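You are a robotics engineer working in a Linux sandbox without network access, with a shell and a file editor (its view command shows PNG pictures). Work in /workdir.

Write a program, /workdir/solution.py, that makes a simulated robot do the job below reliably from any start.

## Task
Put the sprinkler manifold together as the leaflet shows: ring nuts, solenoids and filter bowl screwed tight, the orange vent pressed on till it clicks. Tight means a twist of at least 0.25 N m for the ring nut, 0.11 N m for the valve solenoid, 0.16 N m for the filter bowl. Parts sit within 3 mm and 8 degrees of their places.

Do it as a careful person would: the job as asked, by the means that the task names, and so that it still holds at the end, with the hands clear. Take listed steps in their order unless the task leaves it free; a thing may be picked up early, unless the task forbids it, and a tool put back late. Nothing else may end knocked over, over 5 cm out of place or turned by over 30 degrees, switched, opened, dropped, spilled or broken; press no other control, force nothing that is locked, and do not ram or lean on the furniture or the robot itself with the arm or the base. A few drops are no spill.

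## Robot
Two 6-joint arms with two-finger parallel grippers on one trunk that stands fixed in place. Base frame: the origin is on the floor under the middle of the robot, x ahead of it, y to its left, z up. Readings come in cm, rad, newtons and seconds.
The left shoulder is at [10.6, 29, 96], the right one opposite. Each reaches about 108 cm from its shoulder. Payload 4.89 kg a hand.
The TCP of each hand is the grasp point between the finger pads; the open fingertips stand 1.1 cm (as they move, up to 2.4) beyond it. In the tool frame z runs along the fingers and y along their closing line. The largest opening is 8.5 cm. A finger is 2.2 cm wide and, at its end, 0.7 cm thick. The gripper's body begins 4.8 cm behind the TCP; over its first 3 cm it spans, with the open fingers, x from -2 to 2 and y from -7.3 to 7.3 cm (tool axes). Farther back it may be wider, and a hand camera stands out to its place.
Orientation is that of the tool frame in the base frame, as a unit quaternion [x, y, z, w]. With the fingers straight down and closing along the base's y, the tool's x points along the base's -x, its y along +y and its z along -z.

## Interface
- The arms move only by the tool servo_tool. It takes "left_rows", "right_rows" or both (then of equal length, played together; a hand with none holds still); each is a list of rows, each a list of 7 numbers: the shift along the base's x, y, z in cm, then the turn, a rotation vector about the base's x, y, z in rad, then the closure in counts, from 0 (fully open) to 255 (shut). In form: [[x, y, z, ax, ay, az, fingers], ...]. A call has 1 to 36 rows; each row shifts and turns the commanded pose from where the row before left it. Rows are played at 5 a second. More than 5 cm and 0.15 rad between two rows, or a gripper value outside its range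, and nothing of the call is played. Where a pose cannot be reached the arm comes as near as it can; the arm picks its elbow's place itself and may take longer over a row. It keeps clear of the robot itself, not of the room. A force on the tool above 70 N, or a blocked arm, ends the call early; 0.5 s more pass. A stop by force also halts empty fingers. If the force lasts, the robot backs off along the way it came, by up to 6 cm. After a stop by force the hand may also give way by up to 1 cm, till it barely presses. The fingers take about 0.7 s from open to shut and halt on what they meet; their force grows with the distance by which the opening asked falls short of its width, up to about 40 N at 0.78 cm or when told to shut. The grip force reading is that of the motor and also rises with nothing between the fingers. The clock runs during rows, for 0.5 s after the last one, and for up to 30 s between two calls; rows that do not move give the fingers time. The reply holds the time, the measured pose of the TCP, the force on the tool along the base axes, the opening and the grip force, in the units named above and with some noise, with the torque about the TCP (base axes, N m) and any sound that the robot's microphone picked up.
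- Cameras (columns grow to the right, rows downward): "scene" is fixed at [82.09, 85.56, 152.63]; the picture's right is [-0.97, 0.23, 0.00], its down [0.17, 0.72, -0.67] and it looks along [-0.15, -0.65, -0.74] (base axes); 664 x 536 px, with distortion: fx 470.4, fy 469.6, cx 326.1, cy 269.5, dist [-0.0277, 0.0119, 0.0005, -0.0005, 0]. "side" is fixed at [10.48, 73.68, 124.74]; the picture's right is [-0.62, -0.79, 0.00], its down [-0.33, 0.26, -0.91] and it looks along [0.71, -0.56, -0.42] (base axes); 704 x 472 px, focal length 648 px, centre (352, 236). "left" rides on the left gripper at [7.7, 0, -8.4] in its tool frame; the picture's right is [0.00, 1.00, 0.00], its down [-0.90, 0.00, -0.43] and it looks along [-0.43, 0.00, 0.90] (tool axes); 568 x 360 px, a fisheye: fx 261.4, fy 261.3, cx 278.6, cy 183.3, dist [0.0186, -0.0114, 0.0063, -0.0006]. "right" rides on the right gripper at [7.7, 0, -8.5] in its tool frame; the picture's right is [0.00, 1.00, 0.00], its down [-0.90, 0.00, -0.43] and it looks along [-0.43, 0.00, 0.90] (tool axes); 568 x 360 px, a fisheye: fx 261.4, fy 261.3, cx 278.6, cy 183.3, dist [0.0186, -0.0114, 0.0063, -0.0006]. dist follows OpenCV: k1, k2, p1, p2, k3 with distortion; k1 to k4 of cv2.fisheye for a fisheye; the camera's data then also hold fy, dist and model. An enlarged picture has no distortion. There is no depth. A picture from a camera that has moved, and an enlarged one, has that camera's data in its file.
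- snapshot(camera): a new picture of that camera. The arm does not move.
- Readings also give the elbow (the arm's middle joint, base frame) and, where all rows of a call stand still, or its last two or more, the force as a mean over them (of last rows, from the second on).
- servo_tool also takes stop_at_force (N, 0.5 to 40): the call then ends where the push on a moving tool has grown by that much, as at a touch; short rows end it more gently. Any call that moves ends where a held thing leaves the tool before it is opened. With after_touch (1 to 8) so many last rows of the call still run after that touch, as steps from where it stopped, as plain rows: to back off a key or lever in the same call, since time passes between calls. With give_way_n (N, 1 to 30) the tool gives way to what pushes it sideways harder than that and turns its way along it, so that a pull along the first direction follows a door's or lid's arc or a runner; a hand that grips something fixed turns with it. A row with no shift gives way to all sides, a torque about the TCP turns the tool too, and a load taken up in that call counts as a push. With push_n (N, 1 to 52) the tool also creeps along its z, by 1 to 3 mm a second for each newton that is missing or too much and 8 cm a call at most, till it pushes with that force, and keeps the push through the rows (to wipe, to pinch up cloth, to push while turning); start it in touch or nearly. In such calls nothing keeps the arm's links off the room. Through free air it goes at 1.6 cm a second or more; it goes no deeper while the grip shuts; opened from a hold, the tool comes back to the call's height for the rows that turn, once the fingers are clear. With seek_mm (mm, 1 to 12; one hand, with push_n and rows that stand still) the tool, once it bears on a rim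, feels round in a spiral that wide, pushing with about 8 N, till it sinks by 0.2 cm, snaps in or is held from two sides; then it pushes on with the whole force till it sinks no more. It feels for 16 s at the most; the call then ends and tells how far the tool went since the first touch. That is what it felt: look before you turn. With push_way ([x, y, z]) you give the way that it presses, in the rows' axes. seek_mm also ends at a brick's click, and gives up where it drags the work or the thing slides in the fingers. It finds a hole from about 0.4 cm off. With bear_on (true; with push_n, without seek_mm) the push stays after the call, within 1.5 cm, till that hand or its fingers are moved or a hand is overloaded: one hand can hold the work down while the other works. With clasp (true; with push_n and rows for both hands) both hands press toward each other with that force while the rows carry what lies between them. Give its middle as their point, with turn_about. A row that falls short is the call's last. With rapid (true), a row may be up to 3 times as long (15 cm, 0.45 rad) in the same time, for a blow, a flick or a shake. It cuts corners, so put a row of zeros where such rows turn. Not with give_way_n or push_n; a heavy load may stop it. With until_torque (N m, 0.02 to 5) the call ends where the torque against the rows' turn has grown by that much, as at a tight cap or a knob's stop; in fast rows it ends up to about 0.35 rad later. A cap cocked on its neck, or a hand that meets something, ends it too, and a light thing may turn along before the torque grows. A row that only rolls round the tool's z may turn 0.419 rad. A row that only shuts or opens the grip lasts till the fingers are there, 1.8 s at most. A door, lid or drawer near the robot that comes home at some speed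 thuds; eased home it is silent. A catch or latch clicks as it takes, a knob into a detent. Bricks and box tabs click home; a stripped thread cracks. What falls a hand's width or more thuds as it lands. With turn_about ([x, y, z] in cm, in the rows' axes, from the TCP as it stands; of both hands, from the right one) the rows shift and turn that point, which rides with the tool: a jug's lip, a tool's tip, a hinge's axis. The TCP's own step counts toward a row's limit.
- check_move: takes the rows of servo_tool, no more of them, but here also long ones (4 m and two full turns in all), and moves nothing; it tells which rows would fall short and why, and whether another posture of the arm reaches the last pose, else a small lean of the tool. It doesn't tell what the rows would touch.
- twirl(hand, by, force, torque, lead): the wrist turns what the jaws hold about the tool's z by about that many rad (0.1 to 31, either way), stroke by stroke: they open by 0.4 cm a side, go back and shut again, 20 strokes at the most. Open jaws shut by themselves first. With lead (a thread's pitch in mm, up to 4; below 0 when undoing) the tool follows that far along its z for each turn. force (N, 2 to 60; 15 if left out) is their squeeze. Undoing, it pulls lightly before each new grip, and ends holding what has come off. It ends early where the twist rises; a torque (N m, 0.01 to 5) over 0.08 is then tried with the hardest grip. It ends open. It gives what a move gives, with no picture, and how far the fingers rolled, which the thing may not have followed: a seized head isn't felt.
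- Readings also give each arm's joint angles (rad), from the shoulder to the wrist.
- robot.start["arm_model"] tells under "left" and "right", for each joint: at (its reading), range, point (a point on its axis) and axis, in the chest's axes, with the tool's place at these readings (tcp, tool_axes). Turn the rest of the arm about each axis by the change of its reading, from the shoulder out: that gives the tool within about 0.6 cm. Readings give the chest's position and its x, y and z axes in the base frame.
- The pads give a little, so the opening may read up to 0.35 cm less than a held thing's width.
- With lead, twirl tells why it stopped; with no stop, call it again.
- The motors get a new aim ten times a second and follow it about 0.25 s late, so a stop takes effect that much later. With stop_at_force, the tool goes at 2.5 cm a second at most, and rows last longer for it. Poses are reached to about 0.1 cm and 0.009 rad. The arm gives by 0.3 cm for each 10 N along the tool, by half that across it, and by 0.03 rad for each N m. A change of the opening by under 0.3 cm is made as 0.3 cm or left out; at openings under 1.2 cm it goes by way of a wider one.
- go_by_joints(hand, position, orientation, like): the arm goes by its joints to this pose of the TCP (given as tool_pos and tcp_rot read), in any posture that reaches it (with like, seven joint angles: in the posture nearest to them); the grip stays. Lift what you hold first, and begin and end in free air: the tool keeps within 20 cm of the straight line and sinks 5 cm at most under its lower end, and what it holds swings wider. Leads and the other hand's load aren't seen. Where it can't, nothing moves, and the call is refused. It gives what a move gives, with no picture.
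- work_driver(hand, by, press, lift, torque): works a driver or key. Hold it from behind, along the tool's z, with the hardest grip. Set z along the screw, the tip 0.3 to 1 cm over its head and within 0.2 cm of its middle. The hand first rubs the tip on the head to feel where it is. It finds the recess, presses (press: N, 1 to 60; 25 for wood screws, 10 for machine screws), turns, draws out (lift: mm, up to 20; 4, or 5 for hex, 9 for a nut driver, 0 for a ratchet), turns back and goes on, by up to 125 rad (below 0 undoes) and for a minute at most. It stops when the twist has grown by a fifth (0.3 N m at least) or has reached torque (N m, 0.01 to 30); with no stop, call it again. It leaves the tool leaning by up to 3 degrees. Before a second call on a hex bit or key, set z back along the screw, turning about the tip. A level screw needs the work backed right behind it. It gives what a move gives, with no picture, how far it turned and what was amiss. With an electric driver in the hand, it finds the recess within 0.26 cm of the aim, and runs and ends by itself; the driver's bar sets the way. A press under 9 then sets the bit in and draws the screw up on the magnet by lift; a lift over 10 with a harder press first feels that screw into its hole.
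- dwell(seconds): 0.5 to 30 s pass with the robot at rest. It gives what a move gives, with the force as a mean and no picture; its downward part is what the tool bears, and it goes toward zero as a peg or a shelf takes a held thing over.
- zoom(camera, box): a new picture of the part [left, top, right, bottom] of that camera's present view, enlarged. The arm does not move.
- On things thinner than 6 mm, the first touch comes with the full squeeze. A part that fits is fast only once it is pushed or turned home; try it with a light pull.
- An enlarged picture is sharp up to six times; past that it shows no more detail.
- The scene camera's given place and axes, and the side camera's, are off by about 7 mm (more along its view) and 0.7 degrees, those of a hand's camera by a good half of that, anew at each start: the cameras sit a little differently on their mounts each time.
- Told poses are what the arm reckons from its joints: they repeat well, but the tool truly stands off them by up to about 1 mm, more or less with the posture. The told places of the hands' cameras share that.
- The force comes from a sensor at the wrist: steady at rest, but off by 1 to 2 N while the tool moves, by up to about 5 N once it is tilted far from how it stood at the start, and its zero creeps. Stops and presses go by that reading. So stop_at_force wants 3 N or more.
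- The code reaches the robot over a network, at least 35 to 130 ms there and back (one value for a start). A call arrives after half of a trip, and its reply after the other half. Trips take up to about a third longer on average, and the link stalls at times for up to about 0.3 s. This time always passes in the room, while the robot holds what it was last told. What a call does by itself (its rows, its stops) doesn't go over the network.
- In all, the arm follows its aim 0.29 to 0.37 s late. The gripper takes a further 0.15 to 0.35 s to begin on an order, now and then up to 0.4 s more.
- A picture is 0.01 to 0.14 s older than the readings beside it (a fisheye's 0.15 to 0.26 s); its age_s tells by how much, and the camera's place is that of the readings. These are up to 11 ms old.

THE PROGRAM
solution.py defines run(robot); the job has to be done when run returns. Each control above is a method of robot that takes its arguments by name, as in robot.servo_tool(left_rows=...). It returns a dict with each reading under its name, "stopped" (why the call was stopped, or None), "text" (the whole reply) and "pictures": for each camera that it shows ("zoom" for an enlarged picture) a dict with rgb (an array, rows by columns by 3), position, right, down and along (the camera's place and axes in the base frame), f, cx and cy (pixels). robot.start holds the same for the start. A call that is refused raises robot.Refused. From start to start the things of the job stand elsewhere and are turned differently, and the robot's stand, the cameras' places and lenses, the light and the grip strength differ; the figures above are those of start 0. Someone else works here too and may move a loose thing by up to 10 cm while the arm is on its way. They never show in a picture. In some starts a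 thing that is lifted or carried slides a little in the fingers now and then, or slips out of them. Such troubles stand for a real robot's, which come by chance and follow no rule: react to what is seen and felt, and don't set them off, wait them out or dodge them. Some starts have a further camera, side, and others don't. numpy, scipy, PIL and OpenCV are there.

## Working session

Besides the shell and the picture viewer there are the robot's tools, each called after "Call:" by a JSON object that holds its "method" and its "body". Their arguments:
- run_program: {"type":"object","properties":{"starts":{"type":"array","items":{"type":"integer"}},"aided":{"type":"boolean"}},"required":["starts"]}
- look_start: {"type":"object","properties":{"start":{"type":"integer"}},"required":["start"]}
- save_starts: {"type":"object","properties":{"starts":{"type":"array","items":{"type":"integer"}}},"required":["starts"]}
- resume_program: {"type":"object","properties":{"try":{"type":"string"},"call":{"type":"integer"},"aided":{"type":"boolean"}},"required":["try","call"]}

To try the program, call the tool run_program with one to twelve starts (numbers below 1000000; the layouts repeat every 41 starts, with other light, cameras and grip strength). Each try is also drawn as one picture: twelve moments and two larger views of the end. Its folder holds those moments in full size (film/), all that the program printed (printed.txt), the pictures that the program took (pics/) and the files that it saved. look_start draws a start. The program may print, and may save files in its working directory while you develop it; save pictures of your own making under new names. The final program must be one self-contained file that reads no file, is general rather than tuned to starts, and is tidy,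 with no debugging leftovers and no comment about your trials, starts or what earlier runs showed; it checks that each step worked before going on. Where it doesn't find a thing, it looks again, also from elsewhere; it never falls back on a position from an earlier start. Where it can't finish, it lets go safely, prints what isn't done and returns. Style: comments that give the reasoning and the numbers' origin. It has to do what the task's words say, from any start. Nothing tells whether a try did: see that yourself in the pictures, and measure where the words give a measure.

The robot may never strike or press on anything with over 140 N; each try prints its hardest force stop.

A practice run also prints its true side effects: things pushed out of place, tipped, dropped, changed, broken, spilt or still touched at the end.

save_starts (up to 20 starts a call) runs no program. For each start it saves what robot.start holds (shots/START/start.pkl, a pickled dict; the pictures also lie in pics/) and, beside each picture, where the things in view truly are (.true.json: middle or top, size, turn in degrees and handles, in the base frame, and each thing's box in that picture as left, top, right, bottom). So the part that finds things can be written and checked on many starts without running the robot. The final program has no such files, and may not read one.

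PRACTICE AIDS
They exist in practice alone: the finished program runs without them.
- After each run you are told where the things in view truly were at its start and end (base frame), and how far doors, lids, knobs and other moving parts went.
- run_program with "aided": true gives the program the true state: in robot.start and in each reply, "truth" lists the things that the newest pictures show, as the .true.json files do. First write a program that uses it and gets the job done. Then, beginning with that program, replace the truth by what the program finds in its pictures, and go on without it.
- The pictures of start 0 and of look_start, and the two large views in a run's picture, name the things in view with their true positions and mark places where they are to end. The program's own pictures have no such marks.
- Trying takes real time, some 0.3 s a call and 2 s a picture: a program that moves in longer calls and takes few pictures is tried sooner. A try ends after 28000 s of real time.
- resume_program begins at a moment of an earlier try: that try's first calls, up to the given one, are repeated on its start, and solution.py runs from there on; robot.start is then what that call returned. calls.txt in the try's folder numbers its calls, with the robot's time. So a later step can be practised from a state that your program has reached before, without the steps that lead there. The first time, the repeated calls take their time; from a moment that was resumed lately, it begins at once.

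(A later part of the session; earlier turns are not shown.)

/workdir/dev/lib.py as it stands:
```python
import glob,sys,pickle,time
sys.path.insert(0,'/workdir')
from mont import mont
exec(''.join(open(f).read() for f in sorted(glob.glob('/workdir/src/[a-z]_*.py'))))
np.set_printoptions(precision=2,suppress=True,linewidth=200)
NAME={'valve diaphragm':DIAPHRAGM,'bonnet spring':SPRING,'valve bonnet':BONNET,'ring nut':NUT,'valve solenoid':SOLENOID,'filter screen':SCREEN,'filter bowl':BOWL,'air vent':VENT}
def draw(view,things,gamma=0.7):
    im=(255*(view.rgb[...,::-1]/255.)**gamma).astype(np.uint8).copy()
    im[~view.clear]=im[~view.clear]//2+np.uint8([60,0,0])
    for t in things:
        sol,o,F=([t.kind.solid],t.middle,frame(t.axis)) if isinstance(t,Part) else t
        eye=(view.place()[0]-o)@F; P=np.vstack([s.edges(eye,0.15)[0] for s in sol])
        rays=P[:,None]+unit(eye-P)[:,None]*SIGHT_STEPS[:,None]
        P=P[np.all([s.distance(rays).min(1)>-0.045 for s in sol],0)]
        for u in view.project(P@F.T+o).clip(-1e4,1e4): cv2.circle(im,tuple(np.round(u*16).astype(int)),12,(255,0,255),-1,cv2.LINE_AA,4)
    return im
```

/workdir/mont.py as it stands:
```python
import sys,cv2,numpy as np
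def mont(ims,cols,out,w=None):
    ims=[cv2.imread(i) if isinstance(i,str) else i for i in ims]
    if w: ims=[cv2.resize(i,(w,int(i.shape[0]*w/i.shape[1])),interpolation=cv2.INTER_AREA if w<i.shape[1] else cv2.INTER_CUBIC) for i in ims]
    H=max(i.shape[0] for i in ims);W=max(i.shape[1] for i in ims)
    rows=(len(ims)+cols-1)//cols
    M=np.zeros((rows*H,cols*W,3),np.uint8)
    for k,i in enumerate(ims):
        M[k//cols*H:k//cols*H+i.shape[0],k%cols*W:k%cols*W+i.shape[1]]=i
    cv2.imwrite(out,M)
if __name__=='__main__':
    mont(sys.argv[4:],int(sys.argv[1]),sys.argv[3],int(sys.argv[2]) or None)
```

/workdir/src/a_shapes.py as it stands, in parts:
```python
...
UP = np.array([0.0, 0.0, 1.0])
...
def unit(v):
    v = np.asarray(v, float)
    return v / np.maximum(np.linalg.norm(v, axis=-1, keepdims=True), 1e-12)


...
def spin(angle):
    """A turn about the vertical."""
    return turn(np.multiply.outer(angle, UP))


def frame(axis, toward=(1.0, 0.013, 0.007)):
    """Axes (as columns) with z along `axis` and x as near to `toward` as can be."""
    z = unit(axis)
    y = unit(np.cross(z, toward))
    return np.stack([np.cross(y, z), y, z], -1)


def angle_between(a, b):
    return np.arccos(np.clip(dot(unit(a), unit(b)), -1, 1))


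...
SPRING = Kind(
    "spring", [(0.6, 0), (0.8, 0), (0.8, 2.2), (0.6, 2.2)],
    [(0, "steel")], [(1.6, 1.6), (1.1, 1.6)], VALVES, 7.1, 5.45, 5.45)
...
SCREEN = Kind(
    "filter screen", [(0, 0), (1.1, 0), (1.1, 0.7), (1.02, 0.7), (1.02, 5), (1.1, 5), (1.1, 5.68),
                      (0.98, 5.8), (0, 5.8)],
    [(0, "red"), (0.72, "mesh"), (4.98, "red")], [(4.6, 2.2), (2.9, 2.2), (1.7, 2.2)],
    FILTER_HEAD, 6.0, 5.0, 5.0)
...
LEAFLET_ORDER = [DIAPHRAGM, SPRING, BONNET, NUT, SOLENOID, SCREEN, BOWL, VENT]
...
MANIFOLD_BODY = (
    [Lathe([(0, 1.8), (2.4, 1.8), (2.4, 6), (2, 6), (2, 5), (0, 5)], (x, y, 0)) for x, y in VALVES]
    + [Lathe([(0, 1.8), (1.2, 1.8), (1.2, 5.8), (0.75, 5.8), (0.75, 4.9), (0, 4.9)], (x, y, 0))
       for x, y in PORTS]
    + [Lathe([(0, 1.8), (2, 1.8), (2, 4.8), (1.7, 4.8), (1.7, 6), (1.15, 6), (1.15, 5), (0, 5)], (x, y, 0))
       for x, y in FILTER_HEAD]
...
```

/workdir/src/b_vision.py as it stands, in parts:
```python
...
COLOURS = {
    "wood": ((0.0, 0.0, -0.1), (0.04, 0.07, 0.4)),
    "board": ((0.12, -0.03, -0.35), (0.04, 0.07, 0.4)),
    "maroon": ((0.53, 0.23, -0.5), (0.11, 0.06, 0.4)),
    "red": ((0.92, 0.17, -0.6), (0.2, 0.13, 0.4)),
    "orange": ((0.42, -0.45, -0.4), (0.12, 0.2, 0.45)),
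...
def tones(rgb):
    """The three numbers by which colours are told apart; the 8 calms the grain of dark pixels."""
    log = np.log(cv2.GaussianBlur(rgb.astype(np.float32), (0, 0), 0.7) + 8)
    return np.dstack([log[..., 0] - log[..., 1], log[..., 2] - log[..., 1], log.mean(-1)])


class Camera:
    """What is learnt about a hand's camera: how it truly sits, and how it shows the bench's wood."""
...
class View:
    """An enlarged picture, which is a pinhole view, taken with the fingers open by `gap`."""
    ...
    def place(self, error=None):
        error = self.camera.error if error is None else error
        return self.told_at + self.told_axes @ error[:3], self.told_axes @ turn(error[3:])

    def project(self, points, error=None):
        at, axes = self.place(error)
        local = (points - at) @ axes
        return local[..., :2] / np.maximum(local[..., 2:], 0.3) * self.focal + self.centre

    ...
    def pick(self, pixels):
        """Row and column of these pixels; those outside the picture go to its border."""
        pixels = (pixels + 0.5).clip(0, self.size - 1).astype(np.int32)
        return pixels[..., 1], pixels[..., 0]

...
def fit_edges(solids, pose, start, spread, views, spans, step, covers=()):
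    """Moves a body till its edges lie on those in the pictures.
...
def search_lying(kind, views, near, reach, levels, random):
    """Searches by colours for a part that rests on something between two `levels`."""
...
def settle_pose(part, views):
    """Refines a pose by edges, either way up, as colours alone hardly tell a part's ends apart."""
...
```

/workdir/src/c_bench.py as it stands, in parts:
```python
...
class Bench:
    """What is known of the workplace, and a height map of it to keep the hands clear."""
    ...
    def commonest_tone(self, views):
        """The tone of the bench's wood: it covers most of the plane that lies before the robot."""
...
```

Call:
{"method": "run_program", "body": {"starts": [0,1,3,4,7,8,11,15,18,22,24,26], "aided": true}}

```text
start 0: the program ran to its end; ended at 197 s after 136 calls; force stops 0; side effects: none; picture: runs/014_start0/film.png
truly, at the start (base frame, cm): sprinkler manifold middle [76.1, 17.9, 77.5], turned -91.0 degrees; valve diaphragm middle [79.9, 38.9, 76.2], turned 171.0 degrees; bonnet spring middle [78.1, 59.8, 74.8], turned 179.0 degrees; valve bonnet middle [69.9, 53.6, 76.2], turned 18.0 degrees; valve diaphragm middle [94.7, 41.5, 76.2], turned -52.0 degrees; bonnet spring middle [97.0, 46.5, 75.1], turned -147.0 degrees; valve bonnet middle [83.6, 51.7, 76.6], turned 16.0 degrees; filter screen middle [87.4, 57.4, 78.1], turned -55.0 degrees; ring nut middle [76.0, -10.9, 76.1], turned 27.0 degrees; valve solenoid middle [87.2, -11.5, 76.5], turned 1.0 degrees; ring nut middle [76.6, -20.7, 76.1], turned 82.0 degrees; valve solenoid middle [85.2, -0.5, 76.5], turned 85.0 degrees; filter bowl middle [91.0, -16.2, 78.5], turned -89.0 degrees; air vent middle [93.7, -8.3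, 76.8], turned 97.0 degrees; parts board middle [83.0, 46.5, 75.0], turned -90.0 degrees; parts board middle [82.6, -10.8, 75.0], turned -89.0 degrees
truly, at the end (base frame, cm): sprinkler manifold middle [76.1, 17.9, 77.5], turned -91.0 degrees; valve diaphragm middle [79.9, 38.9, 76.2], turned 171.0 degrees; bonnet spring middle [78.1, 59.8, 74.8], turned 179.0 degrees; valve bonnet middle [69.9, 53.6, 76.2], turned 18.0 degrees; valve diaphragm middle [94.7, 41.5, 76.2], turned -52.0 degrees; bonnet spring middle [97.0, 46.5, 75.1], turned -147.0 degrees; valve bonnet middle [83.6, 51.7, 76.6], turned 16.0 degrees; filter screen middle [87.4, 57.4, 78.1], turned -55.0 degrees; ring nut middle [76.0, -10.9, 76.1], turned 27.0 degrees; valve solenoid middle [87.2, -11.5, 76.5], turned 1.0 degrees; ring nut middle [76.6, -20.7, 76.1], turned 82.0 degrees; valve solenoid middle [85.2, -0.5, 76.5], turned 85.0 degrees; filter bowl middle [91.0, -16.2, 78.5], turned -89.0 degrees; air vent middle [93.7, -8.3, 76.8], turned 97.0 degrees

start 1: the program ran to its end; ended at 201 s after 136 calls; force stops 0; side effects: none; picture: runs/014_start1/film.png
truly, at the start (base frame, cm): sprinkler manifold middle [81.2, 21.6, 77.5], turned -165.0 degrees; valve diaphragm middle [84.1, 40.3, 76.2], turned 72.0 degrees; bonnet spring middle [70.6, 59.0, 75.1], turned -35.0 degrees; valve bonnet middle [76.7, 42.2, 76.6], turned -15.0 degrees; valve diaphragm middle [96.6, 41.8, 75.7], turned 56.0 degrees; bonnet spring middle [89.7, 36.3, 76.3], turned 93.0 degrees; valve bonnet middle [86.6, 56.6, 76.6], turned -14.0 degrees; filter screen middle [89.9, 48.9, 78.1], turned -8.0 degrees; ring nut middle [77.5, -1.5, 76.1], turned 65.0 degrees; valve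 solenoid middle [80.6, -18.1, 76.5], turned -147.0 degrees; ring nut middle [71.9, -11.9, 76.1], turned -26.0 degrees; valve solenoid middle [83.9, -9.8, 76.5], turned 58.0 degrees; filter bowl middle [91.7, -15.5, 77.2], turned 154.0 degrees; air vent middle [94.6, -6.8, 76.8], turned -146.0 degrees; parts board middle [82.6, -9.2, 75.0], turned -97.0 degrees; parts board middle [83.3, 46.1, 75.0], turned -89.0 degrees
truly, at the end (base frame, cm): sprinkler manifold middle [81.2, 21.6, 77.5], turned -165.0 degrees; valve diaphragm middle [84.1, 40.3, 76.2], turned 72.0 degrees; bonnet spring middle [70.6, 59.0, 75.1], turned -35.0 degrees; valve bonnet middle [76.7, 42.2, 76.6], turned -15.0 degrees; valve diaphragm middle [96.6, 41.8, 75.7], turned 56.0 degrees; bonnet spring middle [89.7, 36.3, 76.3], turned 93.0 degrees; valve bonnet middle [86.6, 56.6, 76.6], turned -14.0 degrees; filter screen middle [89.9, 48.9, 78.1], turned -8.0 degrees; ring nut middle [77.5, -1.5, 76.1], turned 65.0 degrees; valve solenoid middle [80.6, -18.1, 76.5], turned -147.0 degrees; ring nut middle [71.9, -11.9, 76.1], turned -26.0 degrees; valve solenoid middle [83.9, -9.8, 76.5], turned 58.0 degrees; filter bowl middle [91.7, -15.5, 77.2], turned 154.0 degrees; air vent middle [94.6, -6.8, 76.8], turned -146.0 degrees

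start 3: the program ran to its end; ended at 206 s after 136 calls; force stops 0; side effects: none; picture: runs/014_start3/film.png
truly, at the start (base frame, cm): sprinkler manifold middle [86.0, 19.7, 77.5], turned -86.0 degrees; valve diaphragm middle [86.3, 39.6, 76.2], turned 155.0 degrees; bonnet spring middle [71.6, 45.3, 76.3], turned -77.0 degrees; valve bonnet middle [77.0, 59.7, 75.7], turned -173.0 degrees; valve diaphragm middle [94.1, 45.1, 76.2], turned -43.0 degrees; bonnet spring middle [91.5, 38.8, 76.3], turned -13.0 degrees; valve bonnet middle [91.5, 60.6, 75.4], turned -151.0 degrees; filter screen middle [75.4, 42.9, 78.1], turned -147.0 degrees; ring nut middle [71.1, -16.0, 76.1], turned -128.0 degrees; valve solenoid middle [68.9, 12.7, 75.3], turned -66.0 degrees; ring nut middle [81.4, -12.4, 76.1], turned -99.0 degrees; valve solenoid middle [89.1, -27.4, 75.3], turned -36.0 degrees; filter bowl middle [94.5, -16.8, 77.1], turned -94.0 degrees; air vent middle [91.9, -2.9, 76.8], turned -131.0 degrees; parts board middle [83.2, 46.6, 75.0], turned -91.0 degrees; parts board middle [83.0, -10.5, 75.0], turned -90.0 degrees
truly, at the end (base frame, cm): sprinkler manifold middle [86.0, 19.7, 77.5], turned -86.0 degrees; valve diaphragm middle [86.3, 39.6, 76.2], turned 155.0 degrees; bonnet spring middle [71.6, 45.3, 76.3], turned -77.0 degrees; valve bonnet middle [77.0, 59.7, 75.7], turned -173.0 degrees; valve diaphragm middle [94.1, 45.1, 76.2], turned -43.0 degrees; bonnet spring middle [91.5, 38.8, 76.3], turned -13.0 degrees; valve bonnet middle [91.5, 60.6, 75.4], turned -151.0 degrees; filter screen middle [75.4, 42.9, 78.1], turned -147.0 degrees; ring nut middle [71.1, -16.0, 76.1], turned -128.0 degrees; valve solenoid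 middle [68.9, 12.7, 75.3], turned -66.0 degrees; ring nut middle [81.4, -12.4, 76.1], turned -99.0 degrees; valve solenoid middle [89.1, -27.4, 75.3], turned -36.0 degrees; filter bowl middle [94.5, -16.8, 77.1], turned -94.0 degrees; air vent middle [91.9, -2.9, 76.8], turned -131.0 degrees

start 4: the program ran to its end; ended at 195 s after 136 calls; force stops 0; side effects: none; picture: runs/014_start4/film.png
truly, at the start (base frame, cm): sprinkler manifold middle [77.8, 14.0, 77.5], turned -76.0 degrees; valve diaphragm middle [85.3, 34.2, 76.2], turned -173.0 degrees; bonnet spring middle [74.2, 43.3, 76.3], turned 77.0 degrees; valve bonnet middle [74.4, 54.9, 75.4], turned -126.0 degrees; valve diaphragm middle [98.0, 41.4, 75.0], turned 101.0 degrees; bonnet spring middle [100.2, 36.5, 75.1], turned 155.0 degrees; valve bonnet middle [84.2, 54.3, 76.0], turned -103.0 degrees; filter screen middle [78.5, 37.8, 78.1], turned -122.0 degrees; ring nut middle [77.8, -8.9, 76.1], turned -82.0 degrees; valve solenoid middle [84.7, -4.8, 76.5], turned 69.0 degrees; ring nut middle [70.9, -25.6, 75.7], turned 126.0 degrees; valve solenoid middle [78.6, -15.4, 76.5], turned 24.0 degrees; filter bowl middle [96.0, -19.9, 76.6], turned 35.0 degrees; air vent middle [100.0, -12.1, 75.6], turned -175.0 degrees; parts board middle [82.7, -15.6, 75.0], turned -94.0 degrees; parts board middle [83.0, 41.5, 75.0], turned -90.0 degrees
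truly, at the end (base frame, cm): sprinkler manifold middle [77.8, 14.0, 77.5], turned -76.0 degrees; valve diaphragm middle [85.3, 34.2, 76.2], turned -173.0 degrees; bonnet spring middle [74.2, 43.3, 76.3], turned 77.0 degrees; valve bonnet middle [74.4, 54.9, 75.4], turned -126.0 degrees; valve diaphragm middle [98.0, 41.4, 75.0], turned 101.0 degrees; bonnet spring middle [100.2, 36.5, 75.1], turned 155.0 degrees; valve bonnet middle [84.2, 54.3, 76.0], turned -103.0 degrees; filter screen middle [78.5, 37.8, 78.1], turned -122.0 degrees; ring nut middle [77.8, -8.9, 76.1], turned -82.0 degrees; valve solenoid middle [84.7, -4.8, 76.5], turned 69.0 degrees; ring nut middle [70.9, -25.6, 75.7], turned 126.0 degrees; valve solenoid middle [78.6, -15.4, 76.5], turned 24.0 degrees; filter bowl middle [96.0, -19.9, 76.6], turned 35.0 degrees; air vent middle [100.0, -12.1, 75.6], turned -175.0 degrees

start 7: the program ran to its end; ended at 189 s after 136 calls; force stops 0; side effects: none; picture: runs/014_start7/film.png
truly, at the start (base frame, cm): sprinkler manifold middle [84.2, 22.0, 77.5], turned -83.0 degrees; valve diaphragm middle [74.4, 39.8, 75.9], turned 77.0 degrees; bonnet spring middle [79.9, 49.0, 76.3], turned -10.0 degrees; valve bonnet middle [81.9, 54.1, 76.6], turned -163.0 degrees; valve diaphragm middle [95.7, 41.8, 75.9], turned -48.0 degrees; bonnet spring middle [97.3, 49.7, 75.1], turned -110.0 degrees; valve bonnet middle [72.9, 66.3, 75.4], turned -159.0 degrees; filter screen middle [89.9, 65.5, 76.9], turned -61.0 degrees; ring nut middle [87.7, -7.0, 76.1], turned -159.0 degrees; valve solenoid middle [85.1, -16.9, 76.5], turned -100.0 degrees; ring nut middle [74.5, -10.3, 76.1], turned -14.0 degrees; valve solenoid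 middle [80.6, -18.8, 75.3], turned -89.0 degrees; filter bowl middle [96.5, -11.7, 77.0], turned -69.0 degrees; air vent middle [99.3, -3.2, 75.6], turned 63.0 degrees; parts board middle [83.0, 51.5, 75.0], turned -90.0 degrees; parts board middle [85.1, -6.0, 75.0], turned -94.0 degrees
truly, at the end (base frame, cm): sprinkler manifold middle [84.2, 22.0, 77.5], turned -83.0 degrees; valve diaphragm middle [74.4, 39.8, 75.9], turned 77.0 degrees; bonnet spring middle [79.9, 49.0, 76.3], turned -10.0 degrees; valve bonnet middle [81.9, 54.1, 76.6], turned -163.0 degrees; valve diaphragm middle [95.7, 41.8, 75.9], turned -48.0 degrees; bonnet spring middle [97.3, 49.7, 75.1], turned -110.0 degrees; valve bonnet middle [72.9, 66.3, 75.4], turned -159.0 degrees; filter screen middle [89.9, 65.5, 76.9], turned -61.0 degrees; ring nut middle [87.7, -7.0, 76.1], turned -159.0 degrees; valve solenoid middle [85.1, -16.9, 76.5], turned -100.0 degrees; ring nut middle [74.5, -10.3, 76.1], turned -14.0 degrees; valve solenoid middle [80.6, -18.8, 75.3], turned -89.0 degrees; filter bowl middle [96.5, -11.7, 77.0], turned -69.0 degrees; air vent middle [99.3, -3.2, 75.6], turned 63.0 degrees

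start 8: the program ran to its end; ended at 197 s after 137 calls; force stops 0; side effects: none; picture: runs/014_start8/film.png
truly, at the start (base frame, cm): sprinkler manifold middle [79.8, 17.5, 77.5], turned 166.0 degrees; valve diaphragm middle [74.4, 37.0, 76.2], turned 167.0 degrees; bonnet spring middle [75.3, 52.2, 76.3], turned -162.0 degrees; valve bonnet middle [94.7, 60.4, 75.4], turned 19.0 degrees; valve diaphragm middle [94.0, 34.7, 75.8], turned -9.0 degrees; bonnet spring middle [89.3, 38.6, 76.3], turned 47.0 degrees; valve bonnet middle [82.7, 53.5, 76.6], turned 135.0 degrees; filter screen middle [77.7, 63.9, 75.1], turned 52.0 degrees; ring nut middle [86.6, 1.0, 76.1], turned -73.0 degrees; valve solenoid middle [85.7, -6.5, 76.5], turned 78.0 degrees; ring nut middle [71.8, -12.6, 76.1], turned 91.0 degrees; valve solenoid middle [87.2, -18.7, 76.5], turned -114.0 degrees; filter bowl middle [100.6, -14.3, 76.0], turned 163.0 degrees; air vent middle [95.6, -2.6, 75.5], turned 69.0 degrees; parts board middle [82.3, -9.4, 75.0], turned -86.0 degrees
truly, at the end (base frame, cm): sprinkler manifold middle [79.8, 17.5, 77.5], turned 166.0 degrees; valve diaphragm middle [74.4, 37.0, 76.2], turned 167.0 degrees; bonnet spring middle [75.3, 52.2, 76.3], turned -162.0 degrees; valve bonnet middle [94.7, 60.4, 75.4], turned 19.0 degrees; valve diaphragm middle [94.0, 34.7, 75.8], turned -9.0 degrees; bonnet spring middle [89.3, 38.6, 76.3], turned 47.0 degrees; valve bonnet middle [82.7, 53.5, 76.6], turned 135.0 degrees; filter screen middle [77.7, 63.9, 75.1], turned 52.0 degrees; ring nut middle [86.6, 1.0, 76.1], turned -73.0 degrees; valve solenoid middle [85.7, -6.5, 76.5], turned 78.0 degrees; ring nut middle [71.8, -12.6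, 76.1], turned 91.0 degrees; valve solenoid middle [87.2, -18.7, 76.5], turned -114.0 degrees; filter bowl middle [100.6, -14.3, 76.0], turned 163.0 degrees; air vent middle [95.6, -2.6, 75.5], turned 69.0 degrees

start 11: the program ran to its end; ended at 193 s after 138 calls; force stops 0; side effects: none; picture: runs/014_start11/film.png
truly, at the start (base frame, cm): sprinkler manifold middle [82.4, 19.1, 77.5], turned 162.0 degrees; valve diaphragm middle [72.0, 34.6, 75.8], turned 66.0 degrees; bonnet spring middle [83.9, 46.5, 76.3], turned -127.0 degrees; valve bonnet middle [92.5, 60.3, 75.4], turned -53.0 degrees; valve diaphragm middle [97.2, 44.9, 75.0], turned 55.0 degrees; bonnet spring middle [93.6, 37.9, 76.3], turned 96.0 degrees; valve bonnet middle [94.8, 52.6, 76.6], turned -20.0 degrees; filter screen middle [82.9, 61.3, 75.1], turned 4.0 degrees; ring nut middle [73.1, -1.4, 75.8], turned -138.0 degrees; valve solenoid middle [87.9, -7.2, 76.5], turned 34.0 degrees; ring nut middle [71.5, -17.0, 75.9], turned 145.0 degrees; valve solenoid middle [84.8, -13.3, 76.5], turned 177.0 degrees; filter bowl middle [92.3, -16.9, 78.5], turned -92.0 degrees; air vent middle [98.2, -8.5, 75.6], turned 118.0 degrees; parts board middle [83.0, 46.5, 75.0], turned -90.0 degrees; blue painting t-shirt middle [82.3, 77.8, 78.4], its own corners (two of the hem, then the upper outer ends) [[81.5, 87.2, 74.3], [84.2, 76.8, 74.2], [69.4, 85.9, 75.2], [88.2, 84.7, 74.1]], the middle of its top edge [79.1, 66.8, 74.4], 12% lying open
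truly, at the end (base frame, cm): sprinkler manifold middle [82.4, 19.1, 77.5], turned 162.0 degrees; valve diaphragm middle [72.0, 34.6, 75.8], turned 66.0 degrees; bonnet spring middle [83.9, 46.5, 76.3], turned -127.0 degrees; valve bonnet middle [92.5, 60.3, 75.4], turned -53.0 degrees; valve diaphragm middle [97.2, 44.9, 75.0], turned 55.0 degrees; bonnet spring middle [93.6, 37.9, 76.3], turned 96.0 degrees; valve bonnet middle [94.8, 52.6, 76.6], turned -20.0 degrees; filter screen middle [82.9, 61.3, 75.1], turned 4.0 degrees; ring nut middle [73.1, -1.4, 75.8], turned -138.0 degrees; valve solenoid middle [87.9, -7.2, 76.5], turned 34.0 degrees; ring nut middle [71.5, -17.0, 75.9], turned 145.0 degrees; valve solenoid middle [84.8, -13.3, 76.5], turned 177.0 degrees; filter bowl middle [92.3, -16.9, 78.5], turned -92.0 degrees; air vent middle [98.2, -8.5, 75.6], turned 118.0 degrees

start 15: the program ran to its end; ended at 188 s after 136 calls; force stops 0; side effects: none; picture: runs/014_start15/film.png
truly, at the start (base frame, cm): sprinkler manifold middle [83.2, 12.2, 77.5], turned -91.0 degrees; valve diaphragm middle [83.6, 32.7, 76.2], turned 11.0 degrees; bonnet spring middle [84.2, 38.1, 76.3], turned -89.0 degrees; valve bonnet middle [85.5, 49.9, 76.6], turned 167.0 degrees; valve diaphragm middle [91.4, 29.8, 75.9], turned -2.0 degrees; bonnet spring middle [89.9, 38.1, 76.3], turned 12.0 degrees; valve bonnet middle [93.3, 54.3, 76.0], turned 160.0 degrees; filter screen middle [75.8, 54.0, 76.9], turned -47.0 degrees; ring nut middle [73.3, -12.7, 76.1], turned 174.0 degrees; valve solenoid middle [85.7, -25.7, 76.5], turned -30.0 degrees; ring nut middle [72.3, -27.2, 75.6], turned 128.0 degrees; valve solenoid middle [83.8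, -17.7, 76.5], turned -64.0 degrees; filter bowl middle [93.1, -22.3, 78.5], turned -88.0 degrees; air vent middle [95.7, -8.1, 76.8], turned 105.0 degrees; parts board middle [84.7, -17.1, 75.0], turned -88.0 degrees
truly, at the end (base frame, cm): sprinkler manifold middle [83.2, 12.2, 77.5], turned -91.0 degrees; valve diaphragm middle [83.6, 32.7, 76.2], turned 11.0 degrees; bonnet spring middle [84.2, 38.1, 76.3], turned -89.0 degrees; valve bonnet middle [85.5, 49.9, 76.6], turned 167.0 degrees; valve diaphragm middle [91.4, 29.8, 75.9], turned -2.0 degrees; bonnet spring middle [89.9, 38.1, 76.3], turned 12.0 degrees; valve bonnet middle [93.3, 54.3, 76.0], turned 160.0 degrees; filter screen middle [75.8, 54.0, 76.9], turned -47.0 degrees; ring nut middle [73.3, -12.7, 76.1], turned 174.0 degrees; valve solenoid middle [85.7, -25.7, 76.5], turned -30.0 degrees; ring nut middle [72.3, -27.2, 75.6], turned 128.0 degrees; valve solenoid middle [83.8, -17.7, 76.5], turned -64.0 degrees; filter bowl middle [93.1, -22.3, 78.5], turned -88.0 degrees; air vent middle [95.7, -8.1, 76.8], turned 105.0 degrees

start 18: the program ran to its end; ended at 191 s after 136 calls; force stops 0; side effects: none; picture: runs/014_start18/film.png
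truly, at the start (base frame, cm): sprinkler manifold middle [78.6, 16.3, 77.5], turned 2.0 degrees; valve diaphragm middle [74.3, 35.8, 76.2], turned -22.0 degrees; bonnet spring middle [92.9, 59.8, 75.1], turned -5.0 degrees; valve bonnet middle [82.1, 58.6, 76.2], turned 138.0 degrees; valve diaphragm middle [96.8, 40.9, 75.6], turned -110.0 degrees; bonnet spring middle [94.3, 46.1, 76.3], turned 9.0 degrees; valve bonnet middle [73.1, 48.7, 76.6], turned -46.0 degrees; filter screen middle [85.2, 46.5, 78.1], turned 83.0 degrees; ring nut middle [80.6, 1.8, 75.8], turned -110.0 degrees; valve solenoid middle [81.9, -13.9, 76.5], turned 175.0 degrees; ring nut middle [77.9, -22.1, 75.9], turned -87.0 degrees; valve solenoid middle [81.1, -26.3, 75.3], turned 49.0 degrees; filter bowl middle [97.7, -14.3, 76.7], turned -26.0 degrees; air vent middle [89.7, -10.9, 76.8], turned 13.0 degrees; parts board middle [83.0, 46.5, 75.0], turned -90.0 degrees
truly, at the end (base frame, cm): sprinkler manifold middle [78.6, 16.3, 77.5], turned 2.0 degrees; valve diaphragm middle [74.3, 35.8, 76.2], turned -22.0 degrees; bonnet spring middle [92.9, 59.8, 75.1], turned -5.0 degrees; valve bonnet middle [82.1, 58.6, 76.2], turned 138.0 degrees; valve diaphragm middle [96.8, 40.9, 75.6], turned -110.0 degrees; bonnet spring middle [94.3, 46.1, 76.3], turned 9.0 degrees; valve bonnet middle [73.1, 48.7, 76.6], turned -46.0 degrees; filter screen middle [85.2, 46.5, 78.1], turned 83.0 degrees; ring nut middle [80.6, 1.8, 75.8], turned -110.0 degrees; valve solenoid middle [81.9, -13.9, 76.5], turned 175.0 degrees; ring nut middle [77.9, -22.1, 75.9], turned -87.0 degrees; valve solenoid middle [81.1, -26.3, 75.3], turned 49.0 degrees; filter bowl middle [97.7, -14.3, 76.7], turned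 -26.0 degrees; air vent middle [89.7, -10.9, 76.8], turned 13.0 degrees

start 22: the program ran to its end; ended at 189 s after 136 calls; force stops 0; side effects: none; picture: runs/014_start22/film.png
truly, at the start (base frame, cm): sprinkler manifold middle [78.0, 23.0, 77.5], turned 2.0 degrees; valve diaphragm middle [70.3, 50.2, 75.7], turned 163.0 degrees; bonnet spring middle [82.1, 42.7, 76.3], turned 30.0 degrees; valve bonnet middle [89.7, 48.1, 76.7], turned 135.0 degrees; valve diaphragm middle [97.8, 44.2, 75.0], turned 114.0 degrees; bonnet spring middle [94.4, 36.6, 76.3], turned -123.0 degrees; valve bonnet middle [72.5, 43.7, 76.6], turned -82.0 degrees; filter screen middle [88.1, 59.2, 76.9], turned -160.0 degrees; ring nut middle [70.5, -0.5, 75.7], turned 17.0 degrees; valve solenoid middle [91.2, -24.7, 75.3], turned -99.0 degrees; ring nut middle [75.2, -10.7, 76.1], turned 65.0 degrees; valve solenoid middle [80.0, 2.1, 76.0], turned 86.0 degrees; filter bowl middle [94.9, 3.5, 76.0], turned 163.0 degrees; air vent middle [96.4, -14.0, 75.6], turned -88.0 degrees; parts board middle [83.6, 45.7, 75.0], turned -88.0 degrees
truly, at the end (base frame, cm): sprinkler manifold middle [78.0, 23.0, 77.5], turned 2.0 degrees; valve diaphragm middle [70.3, 50.2, 75.7], turned 163.0 degrees; bonnet spring middle [82.1, 42.7, 76.3], turned 30.0 degrees; valve bonnet middle [89.7, 48.1, 76.7], turned 135.0 degrees; valve diaphragm middle [97.8, 44.2, 75.0], turned 114.0 degrees; bonnet spring middle [94.4, 36.6, 76.3], turned -123.0 degrees; valve bonnet middle [72.5, 43.7, 76.6], turned -82.0 degrees; filter screen middle [88.1, 59.2, 76.9], turned -160.0 degrees; ring nut middle [70.5, -0.5, 75.7], turned 17.0 degrees; valve solenoid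 middle [91.2, -24.7, 75.3], turned -99.0 degrees; ring nut middle [75.2, -10.7, 76.1], turned 65.0 degrees; valve solenoid middle [80.0, 2.1, 76.0], turned 86.0 degrees; filter bowl middle [94.9, 3.5, 76.0], turned 163.0 degrees; air vent middle [96.4, -14.0, 75.6], turned -88.0 degrees

start 24: the program ran to its end; ended at 190 s after 136 calls; force stops 0; side effects: none; picture: runs/014_start24/film.png
truly, at the start (base frame, cm): sprinkler manifold middle [83.2, 21.5, 77.5], turned -7.0 degrees; valve diaphragm middle [86.0, 34.8, 75.9], turned 165.0 degrees; bonnet spring middle [72.1, 47.6, 76.3], turned 114.0 degrees; valve bonnet middle [82.7, 59.0, 76.1], turned -62.0 degrees; valve diaphragm middle [99.1, 43.6, 75.0], turned 166.0 degrees; bonnet spring middle [96.9, 34.6, 75.1], turned 153.0 degrees; valve bonnet middle [94.0, 54.3, 76.6], turned 131.0 degrees; filter screen middle [90.1, 60.0, 76.9], turned -92.0 degrees; ring nut middle [72.6, -3.0, 76.1], turned -134.0 degrees; valve solenoid middle [92.5, -23.9, 75.3], turned -59.0 degrees; ring nut middle [72.2, -16.3, 76.1], turned 132.0 degrees; valve solenoid middle [84.0, -19.0, 76.5], turned -47.0 degrees; filter bowl middle [93.0, -13.6, 77.2], turned 133.0 degrees; air vent middle [101.2, -10.7, 75.6], turned -155.0 degrees; parts board middle [83.0, -10.0, 75.0], turned -83.0 degrees; parts board middle [83.0, 46.5, 75.0], turned -90.0 degrees
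truly, at the end (base frame, cm): sprinkler manifold middle [83.2, 21.5, 77.5], turned -7.0 degrees; valve diaphragm middle [86.0, 34.8, 75.9], turned 165.0 degrees; bonnet spring middle [72.1, 47.6, 76.3], turned 114.0 degrees; valve bonnet middle [82.7, 59.0, 76.1], turned -62.0 degrees; valve diaphragm middle [99.1, 43.6, 75.0], turned 166.0 degrees; bonnet spring middle [96.9, 34.6, 75.1], turned 153.0 degrees; valve bonnet middle [94.0, 54.3, 76.6], turned 131.0 degrees; filter screen middle [90.1, 60.0, 76.9], turned -92.0 degrees; ring nut middle [72.6, -3.0, 76.1], turned -134.0 degrees; valve solenoid middle [92.5, -23.9, 75.3], turned -59.0 degrees; ring nut middle [72.2, -16.3, 76.1], turned 132.0 degrees; valve solenoid middle [84.0, -19.0, 76.5], turned -47.0 degrees; filter bowl middle [93.0, -13.6, 77.2], turned 133.0 degrees; air vent middle [101.2, -10.7, 75.6], turned -155.0 degrees

start 26: the program ran to its end; ended at 194 s after 138 calls; force stops 0; side effects: none; picture: runs/014_start26/film.png
truly, at the start (base frame, cm): sprinkler manifold middle [77.8, 26.8, 77.5], turned 0.0 degrees; valve diaphragm middle [74.1, 49.0, 76.2], turned 52.0 degrees; bonnet spring middle [81.1, 54.6, 76.3], turned 5.0 degrees; valve bonnet middle [71.4, 59.8, 76.6], turned -16.0 degrees; valve diaphragm middle [93.1, 44.8, 75.9], turned -126.0 degrees; bonnet spring middle [96.9, 54.2, 75.1], turned -144.0 degrees; valve bonnet middle [84.3, 70.3, 75.4], turned -103.0 degrees; filter screen middle [75.6, 70.8, 76.9], turned 106.0 degrees; ring nut middle [73.4, 6.3, 76.1], turned 114.0 degrees; valve solenoid middle [85.7, 7.9, 76.5], turned -3.0 degrees; ring nut middle [71.5, -11.6, 75.6], turned -128.0 degrees; valve solenoid middle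 [89.1, -7.0, 76.5], turned -2.0 degrees; filter bowl middle [97.7, -7.9, 76.6], turned 40.0 degrees; air vent middle [97.0, 11.7, 75.4], turned 34.0 degrees; parts board middle [83.0, 56.5, 75.0], turned -90.0 degrees; parts board middle [83.0, -0.5, 75.0], turned -90.0 degrees
truly, at the end (base frame, cm): sprinkler manifold middle [77.8, 26.8, 77.5], turned 0.0 degrees; valve diaphragm middle [74.1, 49.0, 76.2], turned 52.0 degrees; bonnet spring middle [81.1, 54.6, 76.3], turned 5.0 degrees; valve bonnet middle [71.4, 59.8, 76.6], turned -16.0 degrees; valve diaphragm middle [93.1, 44.8, 75.9], turned -126.0 degrees; bonnet spring middle [96.9, 54.2, 75.1], turned -144.0 degrees; valve bonnet middle [84.3, 70.3, 75.4], turned -103.0 degrees; filter screen middle [75.6, 70.8, 76.9], turned 106.0 degrees; ring nut middle [73.4, 6.3, 76.1], turned 114.0 degrees; valve solenoid middle [85.7, 7.9, 76.5], turned -3.0 degrees; ring nut middle [71.5, -11.6, 75.6], turned -128.0 degrees; valve solenoid middle [89.1, -7.0, 76.5], turned -2.0 degrees; filter bowl middle [97.7, -7.9, 76.6], turned 40.0 degrees; air vent middle [97.0, 11.7, 75.4], turned 34.0 degrees
```

```bash
cd /workdir/dev
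cat > ds.py <<'E'
from lib import *
import os
from multiprocessing import Pool
STARTS=[0,1,3,4,7,8,11,15,18,22,24,26]
def raw(s): return pickle.load(open(f'/workdir/runs/014_start{s}/log.pkl','rb'))
def calib(s):
    d=raw(s); m=d['truth'][0]; out={}
    for side in('left','right'):
        cam=Camera(); cam.wood=Bench().commonest_tone([View(p,cam,g) for p,g in d['survey'][side]])
        vs=[View(p,cam,g) for p,g in d['cal'][side]]
        x,q=fit_edges(MANIFOLD_BODY,lambda x,v:(x[:3],spin(x[3]),x[4:]),np.r_[m['centre'][:2],74,np.radians(m['yaw']),np.zeros(6)],[1,1,.5,.1,.4,.4,.4,.007,.007,.007],vs,(1,.7,.5,.3,.2,.12,.1),0.4)
        out[side]=(x,cam.wood,q,len(vs),x[:3]-[*m['centre'][:2],74],np.degrees(x[3])-m['yaw'])
    return out
def load(s):
    d=raw(s); C=pickle.load(open('/workdir/tmp/cal014.pkl','rb'))[s]; cams={}
    for side in C: cams[side]=c=Camera(); c.error,c.wood=C[side][0][4:],C[side][1]
    d['cams']=cams; d['man']={k:C[k][0][:4] for k in C}
    return d
def views(d,side,packed): return [View(p,d['cams'][side],g) for p,g in packed]
if __name__=='__main__':
    R=dict(zip(STARTS,Pool(2).map(calib,STARTS))); pickle.dump(R,open('/workdir/tmp/cal014.pkl','wb'))
    for s,o in R.items(): print(s,*[f"| {v[4]} {v[5]:.1f} q{v[2]:.2f} n{v[3]} {(v[0][4:]*[10,10,10,1e3,1e3,1e3]).round().astype(int)}" for v in o.values()])
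E
export OMP_NUM_THREADS=1; python3 ds.py; grep -h -v '^\[\|^cal\|^find' ../runs/014*/log.txt
```

```text
0 | [-0.02 -0.23  0.09] 0.1 q0.59 n6 [ 1  0  4  3 -2 -4] | [-0.21 -0.03  0.14] 0.0 q0.51 n6 [ -3   4 -10   3   3   3]
1 | [-0.06 -0.05  0.15] 0.2 q0.57 n6 [-1  4 -3 -2 -2 -4] | [-0.11  0.25  0.34] 0.3 q0.45 n6 [-1  4 -3 -5 -6  3]
3 | [-0.04 -0.27  0.06] 0.1 q0.54 n6 [-2 -1  8 -2 -3 -6] | [-0.09 -0.14  0.2 ] 0.2 q0.54 n6 [ 2  1 -3  3 -1 -7]
4 | [-0.05  0.18  0.09] 0.5 q0.56 n6 [ 1  2 -2 -2  2  6] | [-0.08  0.03  0.13] 0.8 q0.32 n6 [ -1   2   1  20  -9 -11]
7 | [0.21 0.09 0.08] 0.3 q0.55 n6 [1 0 5 7 6 1] | [ 0.2  -0.06  0.29] 0.2 q0.54 n6 [ 1  4 -2  0 -4 -5]
8 | [ 0.02 -0.06  0.13] -0.1 q0.56 n6 [-1 -2  0  8  0  2] | [-0.12 -0.04  0.21] -0.1 q0.52 n6 [-2 -1  5  2  0 -2]
11 | [-0.04 -0.09  0.14] 0.2 q0.57 n6 [-1 -1  6 -3  3 -3] | [-0.16  0.01  0.2 ] 0.3 q0.49 n6 [ 3 -3  1  9  2  0]
15 | [0.15 0.04 0.14] 0.4 q0.54 n6 [-1  0 -4 -5  1  2] | [ 0.09 -0.15  0.19] 0.2 q0.56 n6 [ 3  1  3 -6  3  1]
18 | [-0.08 -0.07  0.13] 0.4 q0.56 n6 [ 2 -2 -7  1  4  4] | [0.01 0.03 0.33] 0.3 q0.56 n6 [ 2  4 -1 -1  5  3]
22 | [-0.   -0.11  0.17] 0.1 q0.51 n6 [ 0 -4  6  6  0 -4] | [-0.12 -0.07  0.24] 0.1 q0.54 n6 [ 3  0 -2  0  3 -1]
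24 | [-0.23  0.06  0.13] -0.2 q0.54 n6 [-1 -2 -5  1 -4  1] | [-0.06  0.12  0.17] -0.2 q0.55 n6 [3 0 3 2 2 4]
26 | [ 0.04 -0.03  0.2 ] 0.1 q0.60 n6 [-1  1 -3  2  9  7] | [ 0.03 -0.11  0.36] -0.5 q0.54 n6 [ 0  3  3 -1 -1 -4]
```

```bash
cd /workdir/dev; cat > t_parts.py <<'E'
from ds import *
def one(s):
    random=np.random.default_rng(0); d=load(s); res=[]
    for t,side,packed in d['parts']:
        kind=NAME[t['name']]; vs=views(d,side,packed); t0=time.time()
        off=d['man'][side][:3]-[*d['truth'][0]['centre'][:2],74]
        p0=search_lying(kind,vs,np.array(t['centre'])+random.uniform(-.7,.7,3),0.8,(74.1,75.4),random)
        p,eq,cq=settle_pose(p0,vs); dt=time.time()-t0
        tilt=np.degrees(angle_between(p.axis,UP)); px={}
        P,Cc,A=kind.dots
        for v in vs:
            sight=unit(p.middle-v.place()[0]); i=int(round(np.degrees(angle_between(p.axis,sight))/10))
            r,c=v.pick(v.project(p.middle+P[i]@frame(p.axis,sight).T))
            for b,(_,col) in enumerate(kind.paint): px.setdefault(col,[]).append(v.tones[r,c][Cc[i]==b]-v.camera.wood)
        res.append(dict(s=s,kind=kind.name,err=p.middle-t['centre']-off,tilt=tilt,tt=t['tilt'],eq=eq,cq=cq,dt=dt,px=px,p=(p.middle,p.axis),im=draw(vs[2],[p])[60:508,60:508],d0=np.linalg.norm(p0.middle-p.middle),da=np.degrees(min(angle_between(p0.axis,p.axis),angle_between(-p0.axis,p.axis)))))
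    return res
if __name__=='__main__':
    R=sum(Pool(2).map(one,STARTS),[]); bad=[]
    for k in LEAFLET_ORDER:
        r=[x for x in R if x['kind']==k.name]; f=lambda key:np.percentile([x[key] for x in r],[0,50,100]); o=[]
        for x in r:
            dt=min(abs(x['tilt']-x['tt']),abs(180-x['tilt']-x['tt']) if k in(SPRING,SCREEN) else 999); x['te']=dt
            if dt>6 or np.linalg.norm(x['err'])>0.5: o.append(f"{x['s']}:{np.linalg.norm(x['err']):.1f},{x['tilt']:.0f}/{x['tt']}"); bad.append(x['im']); x['bad']=1
        print(k.name,len(r),'cq',f('cq'),'eq',f('eq'),'d0',f('d0')[1:],'te',f('te').round()[1:],'t',f('dt')[1].round(2),'err',np.median([x['err'] for x in r],0),np.median([abs(x['err']) for x in r],0),'\n     BAD',*o)
    if '-c' in sys.argv:
      for col in COLOURS:
        g=[np.vstack(x['px'][col]) for x in R if col in x['px'] and 'bad' not in x]; g=[a for a in g if len(a)]
        if g: a=np.vstack(g); q=np.percentile(a,[5,16,50,84,95],axis=0); print(col,'med',q[2],'sd',(q[3]-q[1])/2,'5%',q[0],'95%',q[4],'between',np.std([np.median(b,0) for b in g],0))
    pickle.dump([{k:v for k,v in x.items() if k!='im'} for x in R],open('../tmp/parts014.pkl','wb'))
    if bad: mont(bad[:24],6,'../tmp/m.png',320)
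E
export OMP_NUM_THREADS=1; time python3 t_parts.py -c
```

```text
diaphragm 24 cq [0.65 0.95 0.98] eq [0.67 0.82 0.89] d0 [0.06 0.16] te [1. 2.] t 0.48 err [-0.01  0.   -0.05] [0.04 0.03 0.05] 
     BAD
spring 24 cq [0.42 0.72 0.84] eq [0.52 0.75 0.85] d0 [0.07 0.18] te [3. 6.] t 0.42 err [ 0.02 -0.01 -0.21] [0.04 0.02 0.21] 
     BAD
bonnet 24 cq [0.88 0.97 0.99] eq [0.4  0.59 0.96] d0 [0.08 0.27] te [  6. 180.] t 0.49 err [-0.02  0.   -0.14] [0.04 0.03 0.14] 
     BAD 0:0.1,25/32 0:1.1,177/0 1:1.1,175/0 1:1.2,177/0 7:1.1,177/0 8:1.1,176/0 15:1.2,179/0 18:0.2,25/32 18:1.2,180/0 22:0.1,13/4 22:1.2,179/0 26:1.1,177/0
ring nut 24 cq [0.75 0.84 0.9 ] eq [0.71 0.78 0.85] d0 [0.05 0.16] te [1. 3.] t 0.53 err [ 0.05 -0.   -0.2 ] [0.06 0.04 0.2 ] 
     BAD 4:0.5,14/17
solenoid 24 cq [0.5  0.68 0.71] eq [0.4  0.51 0.64] d0 [0.08 0.19] te [ 6. 11.] t 0.55 err [ 0.08  0.   -0.2 ] [0.09 0.05 0.2 ] 
     BAD 0:0.2,84/90 0:0.2,84/90 1:0.3,81/90 4:0.7,84/90 4:0.7,85/90 7:0.2,84/90 8:0.2,84/90 8:0.4,79/90 11:0.2,83/90 15:0.2,82/90 18:0.3,80/90 18:0.2,83/90 22:0.3,113/120 24:0.2,83/90
filter screen 12 cq [0.09 0.33 0.9 ] eq [0.37 0.78 0.98] d0 [0.13 0.28] te [ 2. 17.] t 0.5 err [ 0.08  0.   -0.19] [0.09 0.03 0.19] 
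     BAD 0:0.8,163/0 1:0.3,8/0 7:0.4,11/0 22:0.5,169/0 24:0.5,168/0
filter bowl 12 cq [0.48 0.76 0.82] eq [0.28 0.37 0.71] d0 [0.12 0.38] te [5. 8.] t 0.51 err [ 0.13  0.04 -0.21] [0.15 0.08 0.21] 
     BAD 1:0.4,87/94 3:0.1,105/97 4:0.6,104/108 15:0.4,6/0 18:0.3,101/109 26:0.6,89/81
air vent 12 cq [0.15 0.41 0.99] eq [0.19 0.61 0.67] d0 [0.07 0.2 ] te [  2. 152.] t 0.47 err [-0.01 -0.01 -0.07] [0.04 0.07 0.08] 
     BAD 4:0.5,1/0 8:0.3,119/87 18:1.2,152/0 22:0.4,83/0
maroon med [ 0.52  0.23 -0.45] sd [0.06 0.02 0.16] 5% [ 0.4   0.16 -1.  ] 95% [ 0.63  0.25 -0.28] between [0.01 0.01 0.06]
red med [ 0.87  0.2  -0.49] sd [0.16 0.11 0.29] 5% [ 0.47 -0.05 -1.14] 95% [ 1.03  0.28 -0.18] between [0.02 0.04 0.14]
orange med [ 0.43 -0.44 -0.48] sd [0.15 0.27 0.54] 5% [ 0.15 -0.76 -1.34] 95% [ 0.57 -0.05  0.05] between [0.06 0.09 0.11]
yellow med [-0.03 -0.77 -0.17] sd [0.08 0.36 0.35] 5% [-0.17 -1.24 -0.84] 95% [ 0.09 -0.15  0.2 ] between [0.03 0.15 0.13]
brass med [ 0.11 -0.41 -1.17] sd [0.11 0.42 0.43] 5% [-0.04 -0.82 -1.71] 95% [ 0.25  0.19 -0.46] between [0.09 0.25 0.21]
green med [-0.8  -0.14 -0.61] sd [0.14 0.1  0.32] 5% [-0.96 -0.26 -1.25] 95% [-0.49  0.04 -0.22] between [0.06 0.03 0.06]
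blue med [-0.55  0.73 -0.39] sd [0.2  0.09 0.44] 5% [-0.77  0.32 -1.16] 95% [-0.05  0.83  0.04] between [0.02 0.02 0.09]
grey med [-0.2   0.34 -0.01] sd [0.05 0.05 0.3 ] 5% [-0.21  0.14 -0.87] 95% [-0.02  0.37  0.16] between [0.   0.01 0.05]
black med [-0.13  0.32 -0.9 ] sd [0.09 0.13 0.4 ] 5% [-0.19 -0.18 -1.57] 95% [ 0.06  0.36 -0.33] between [0.01 0.01 0.07]
white med [-0.11  0.26  0.15] sd [0.08 0.04 0.33] 5% [-0.2   0.18 -0.4 ] 95% [0.05 0.35 0.5 ] between [0.04 0.02 0.16]
steel med [-0.14  0.29 -0.13] sd [0.07 0.09 0.36] 5% [-0.2   0.05 -0.68] 95% [0.04 0.36 0.45] between [0.02 0.02 0.07]
mesh med [-0.04  0.21 -0.47] sd [0.11 0.11 0.32] 5% [-0.19  0.08 -0.84] 95% [0.14 0.36 0.13] between [0.08 0.09 0.22]
real	0m46.048s
user	1m28.846s
sys	0m1.255s
```

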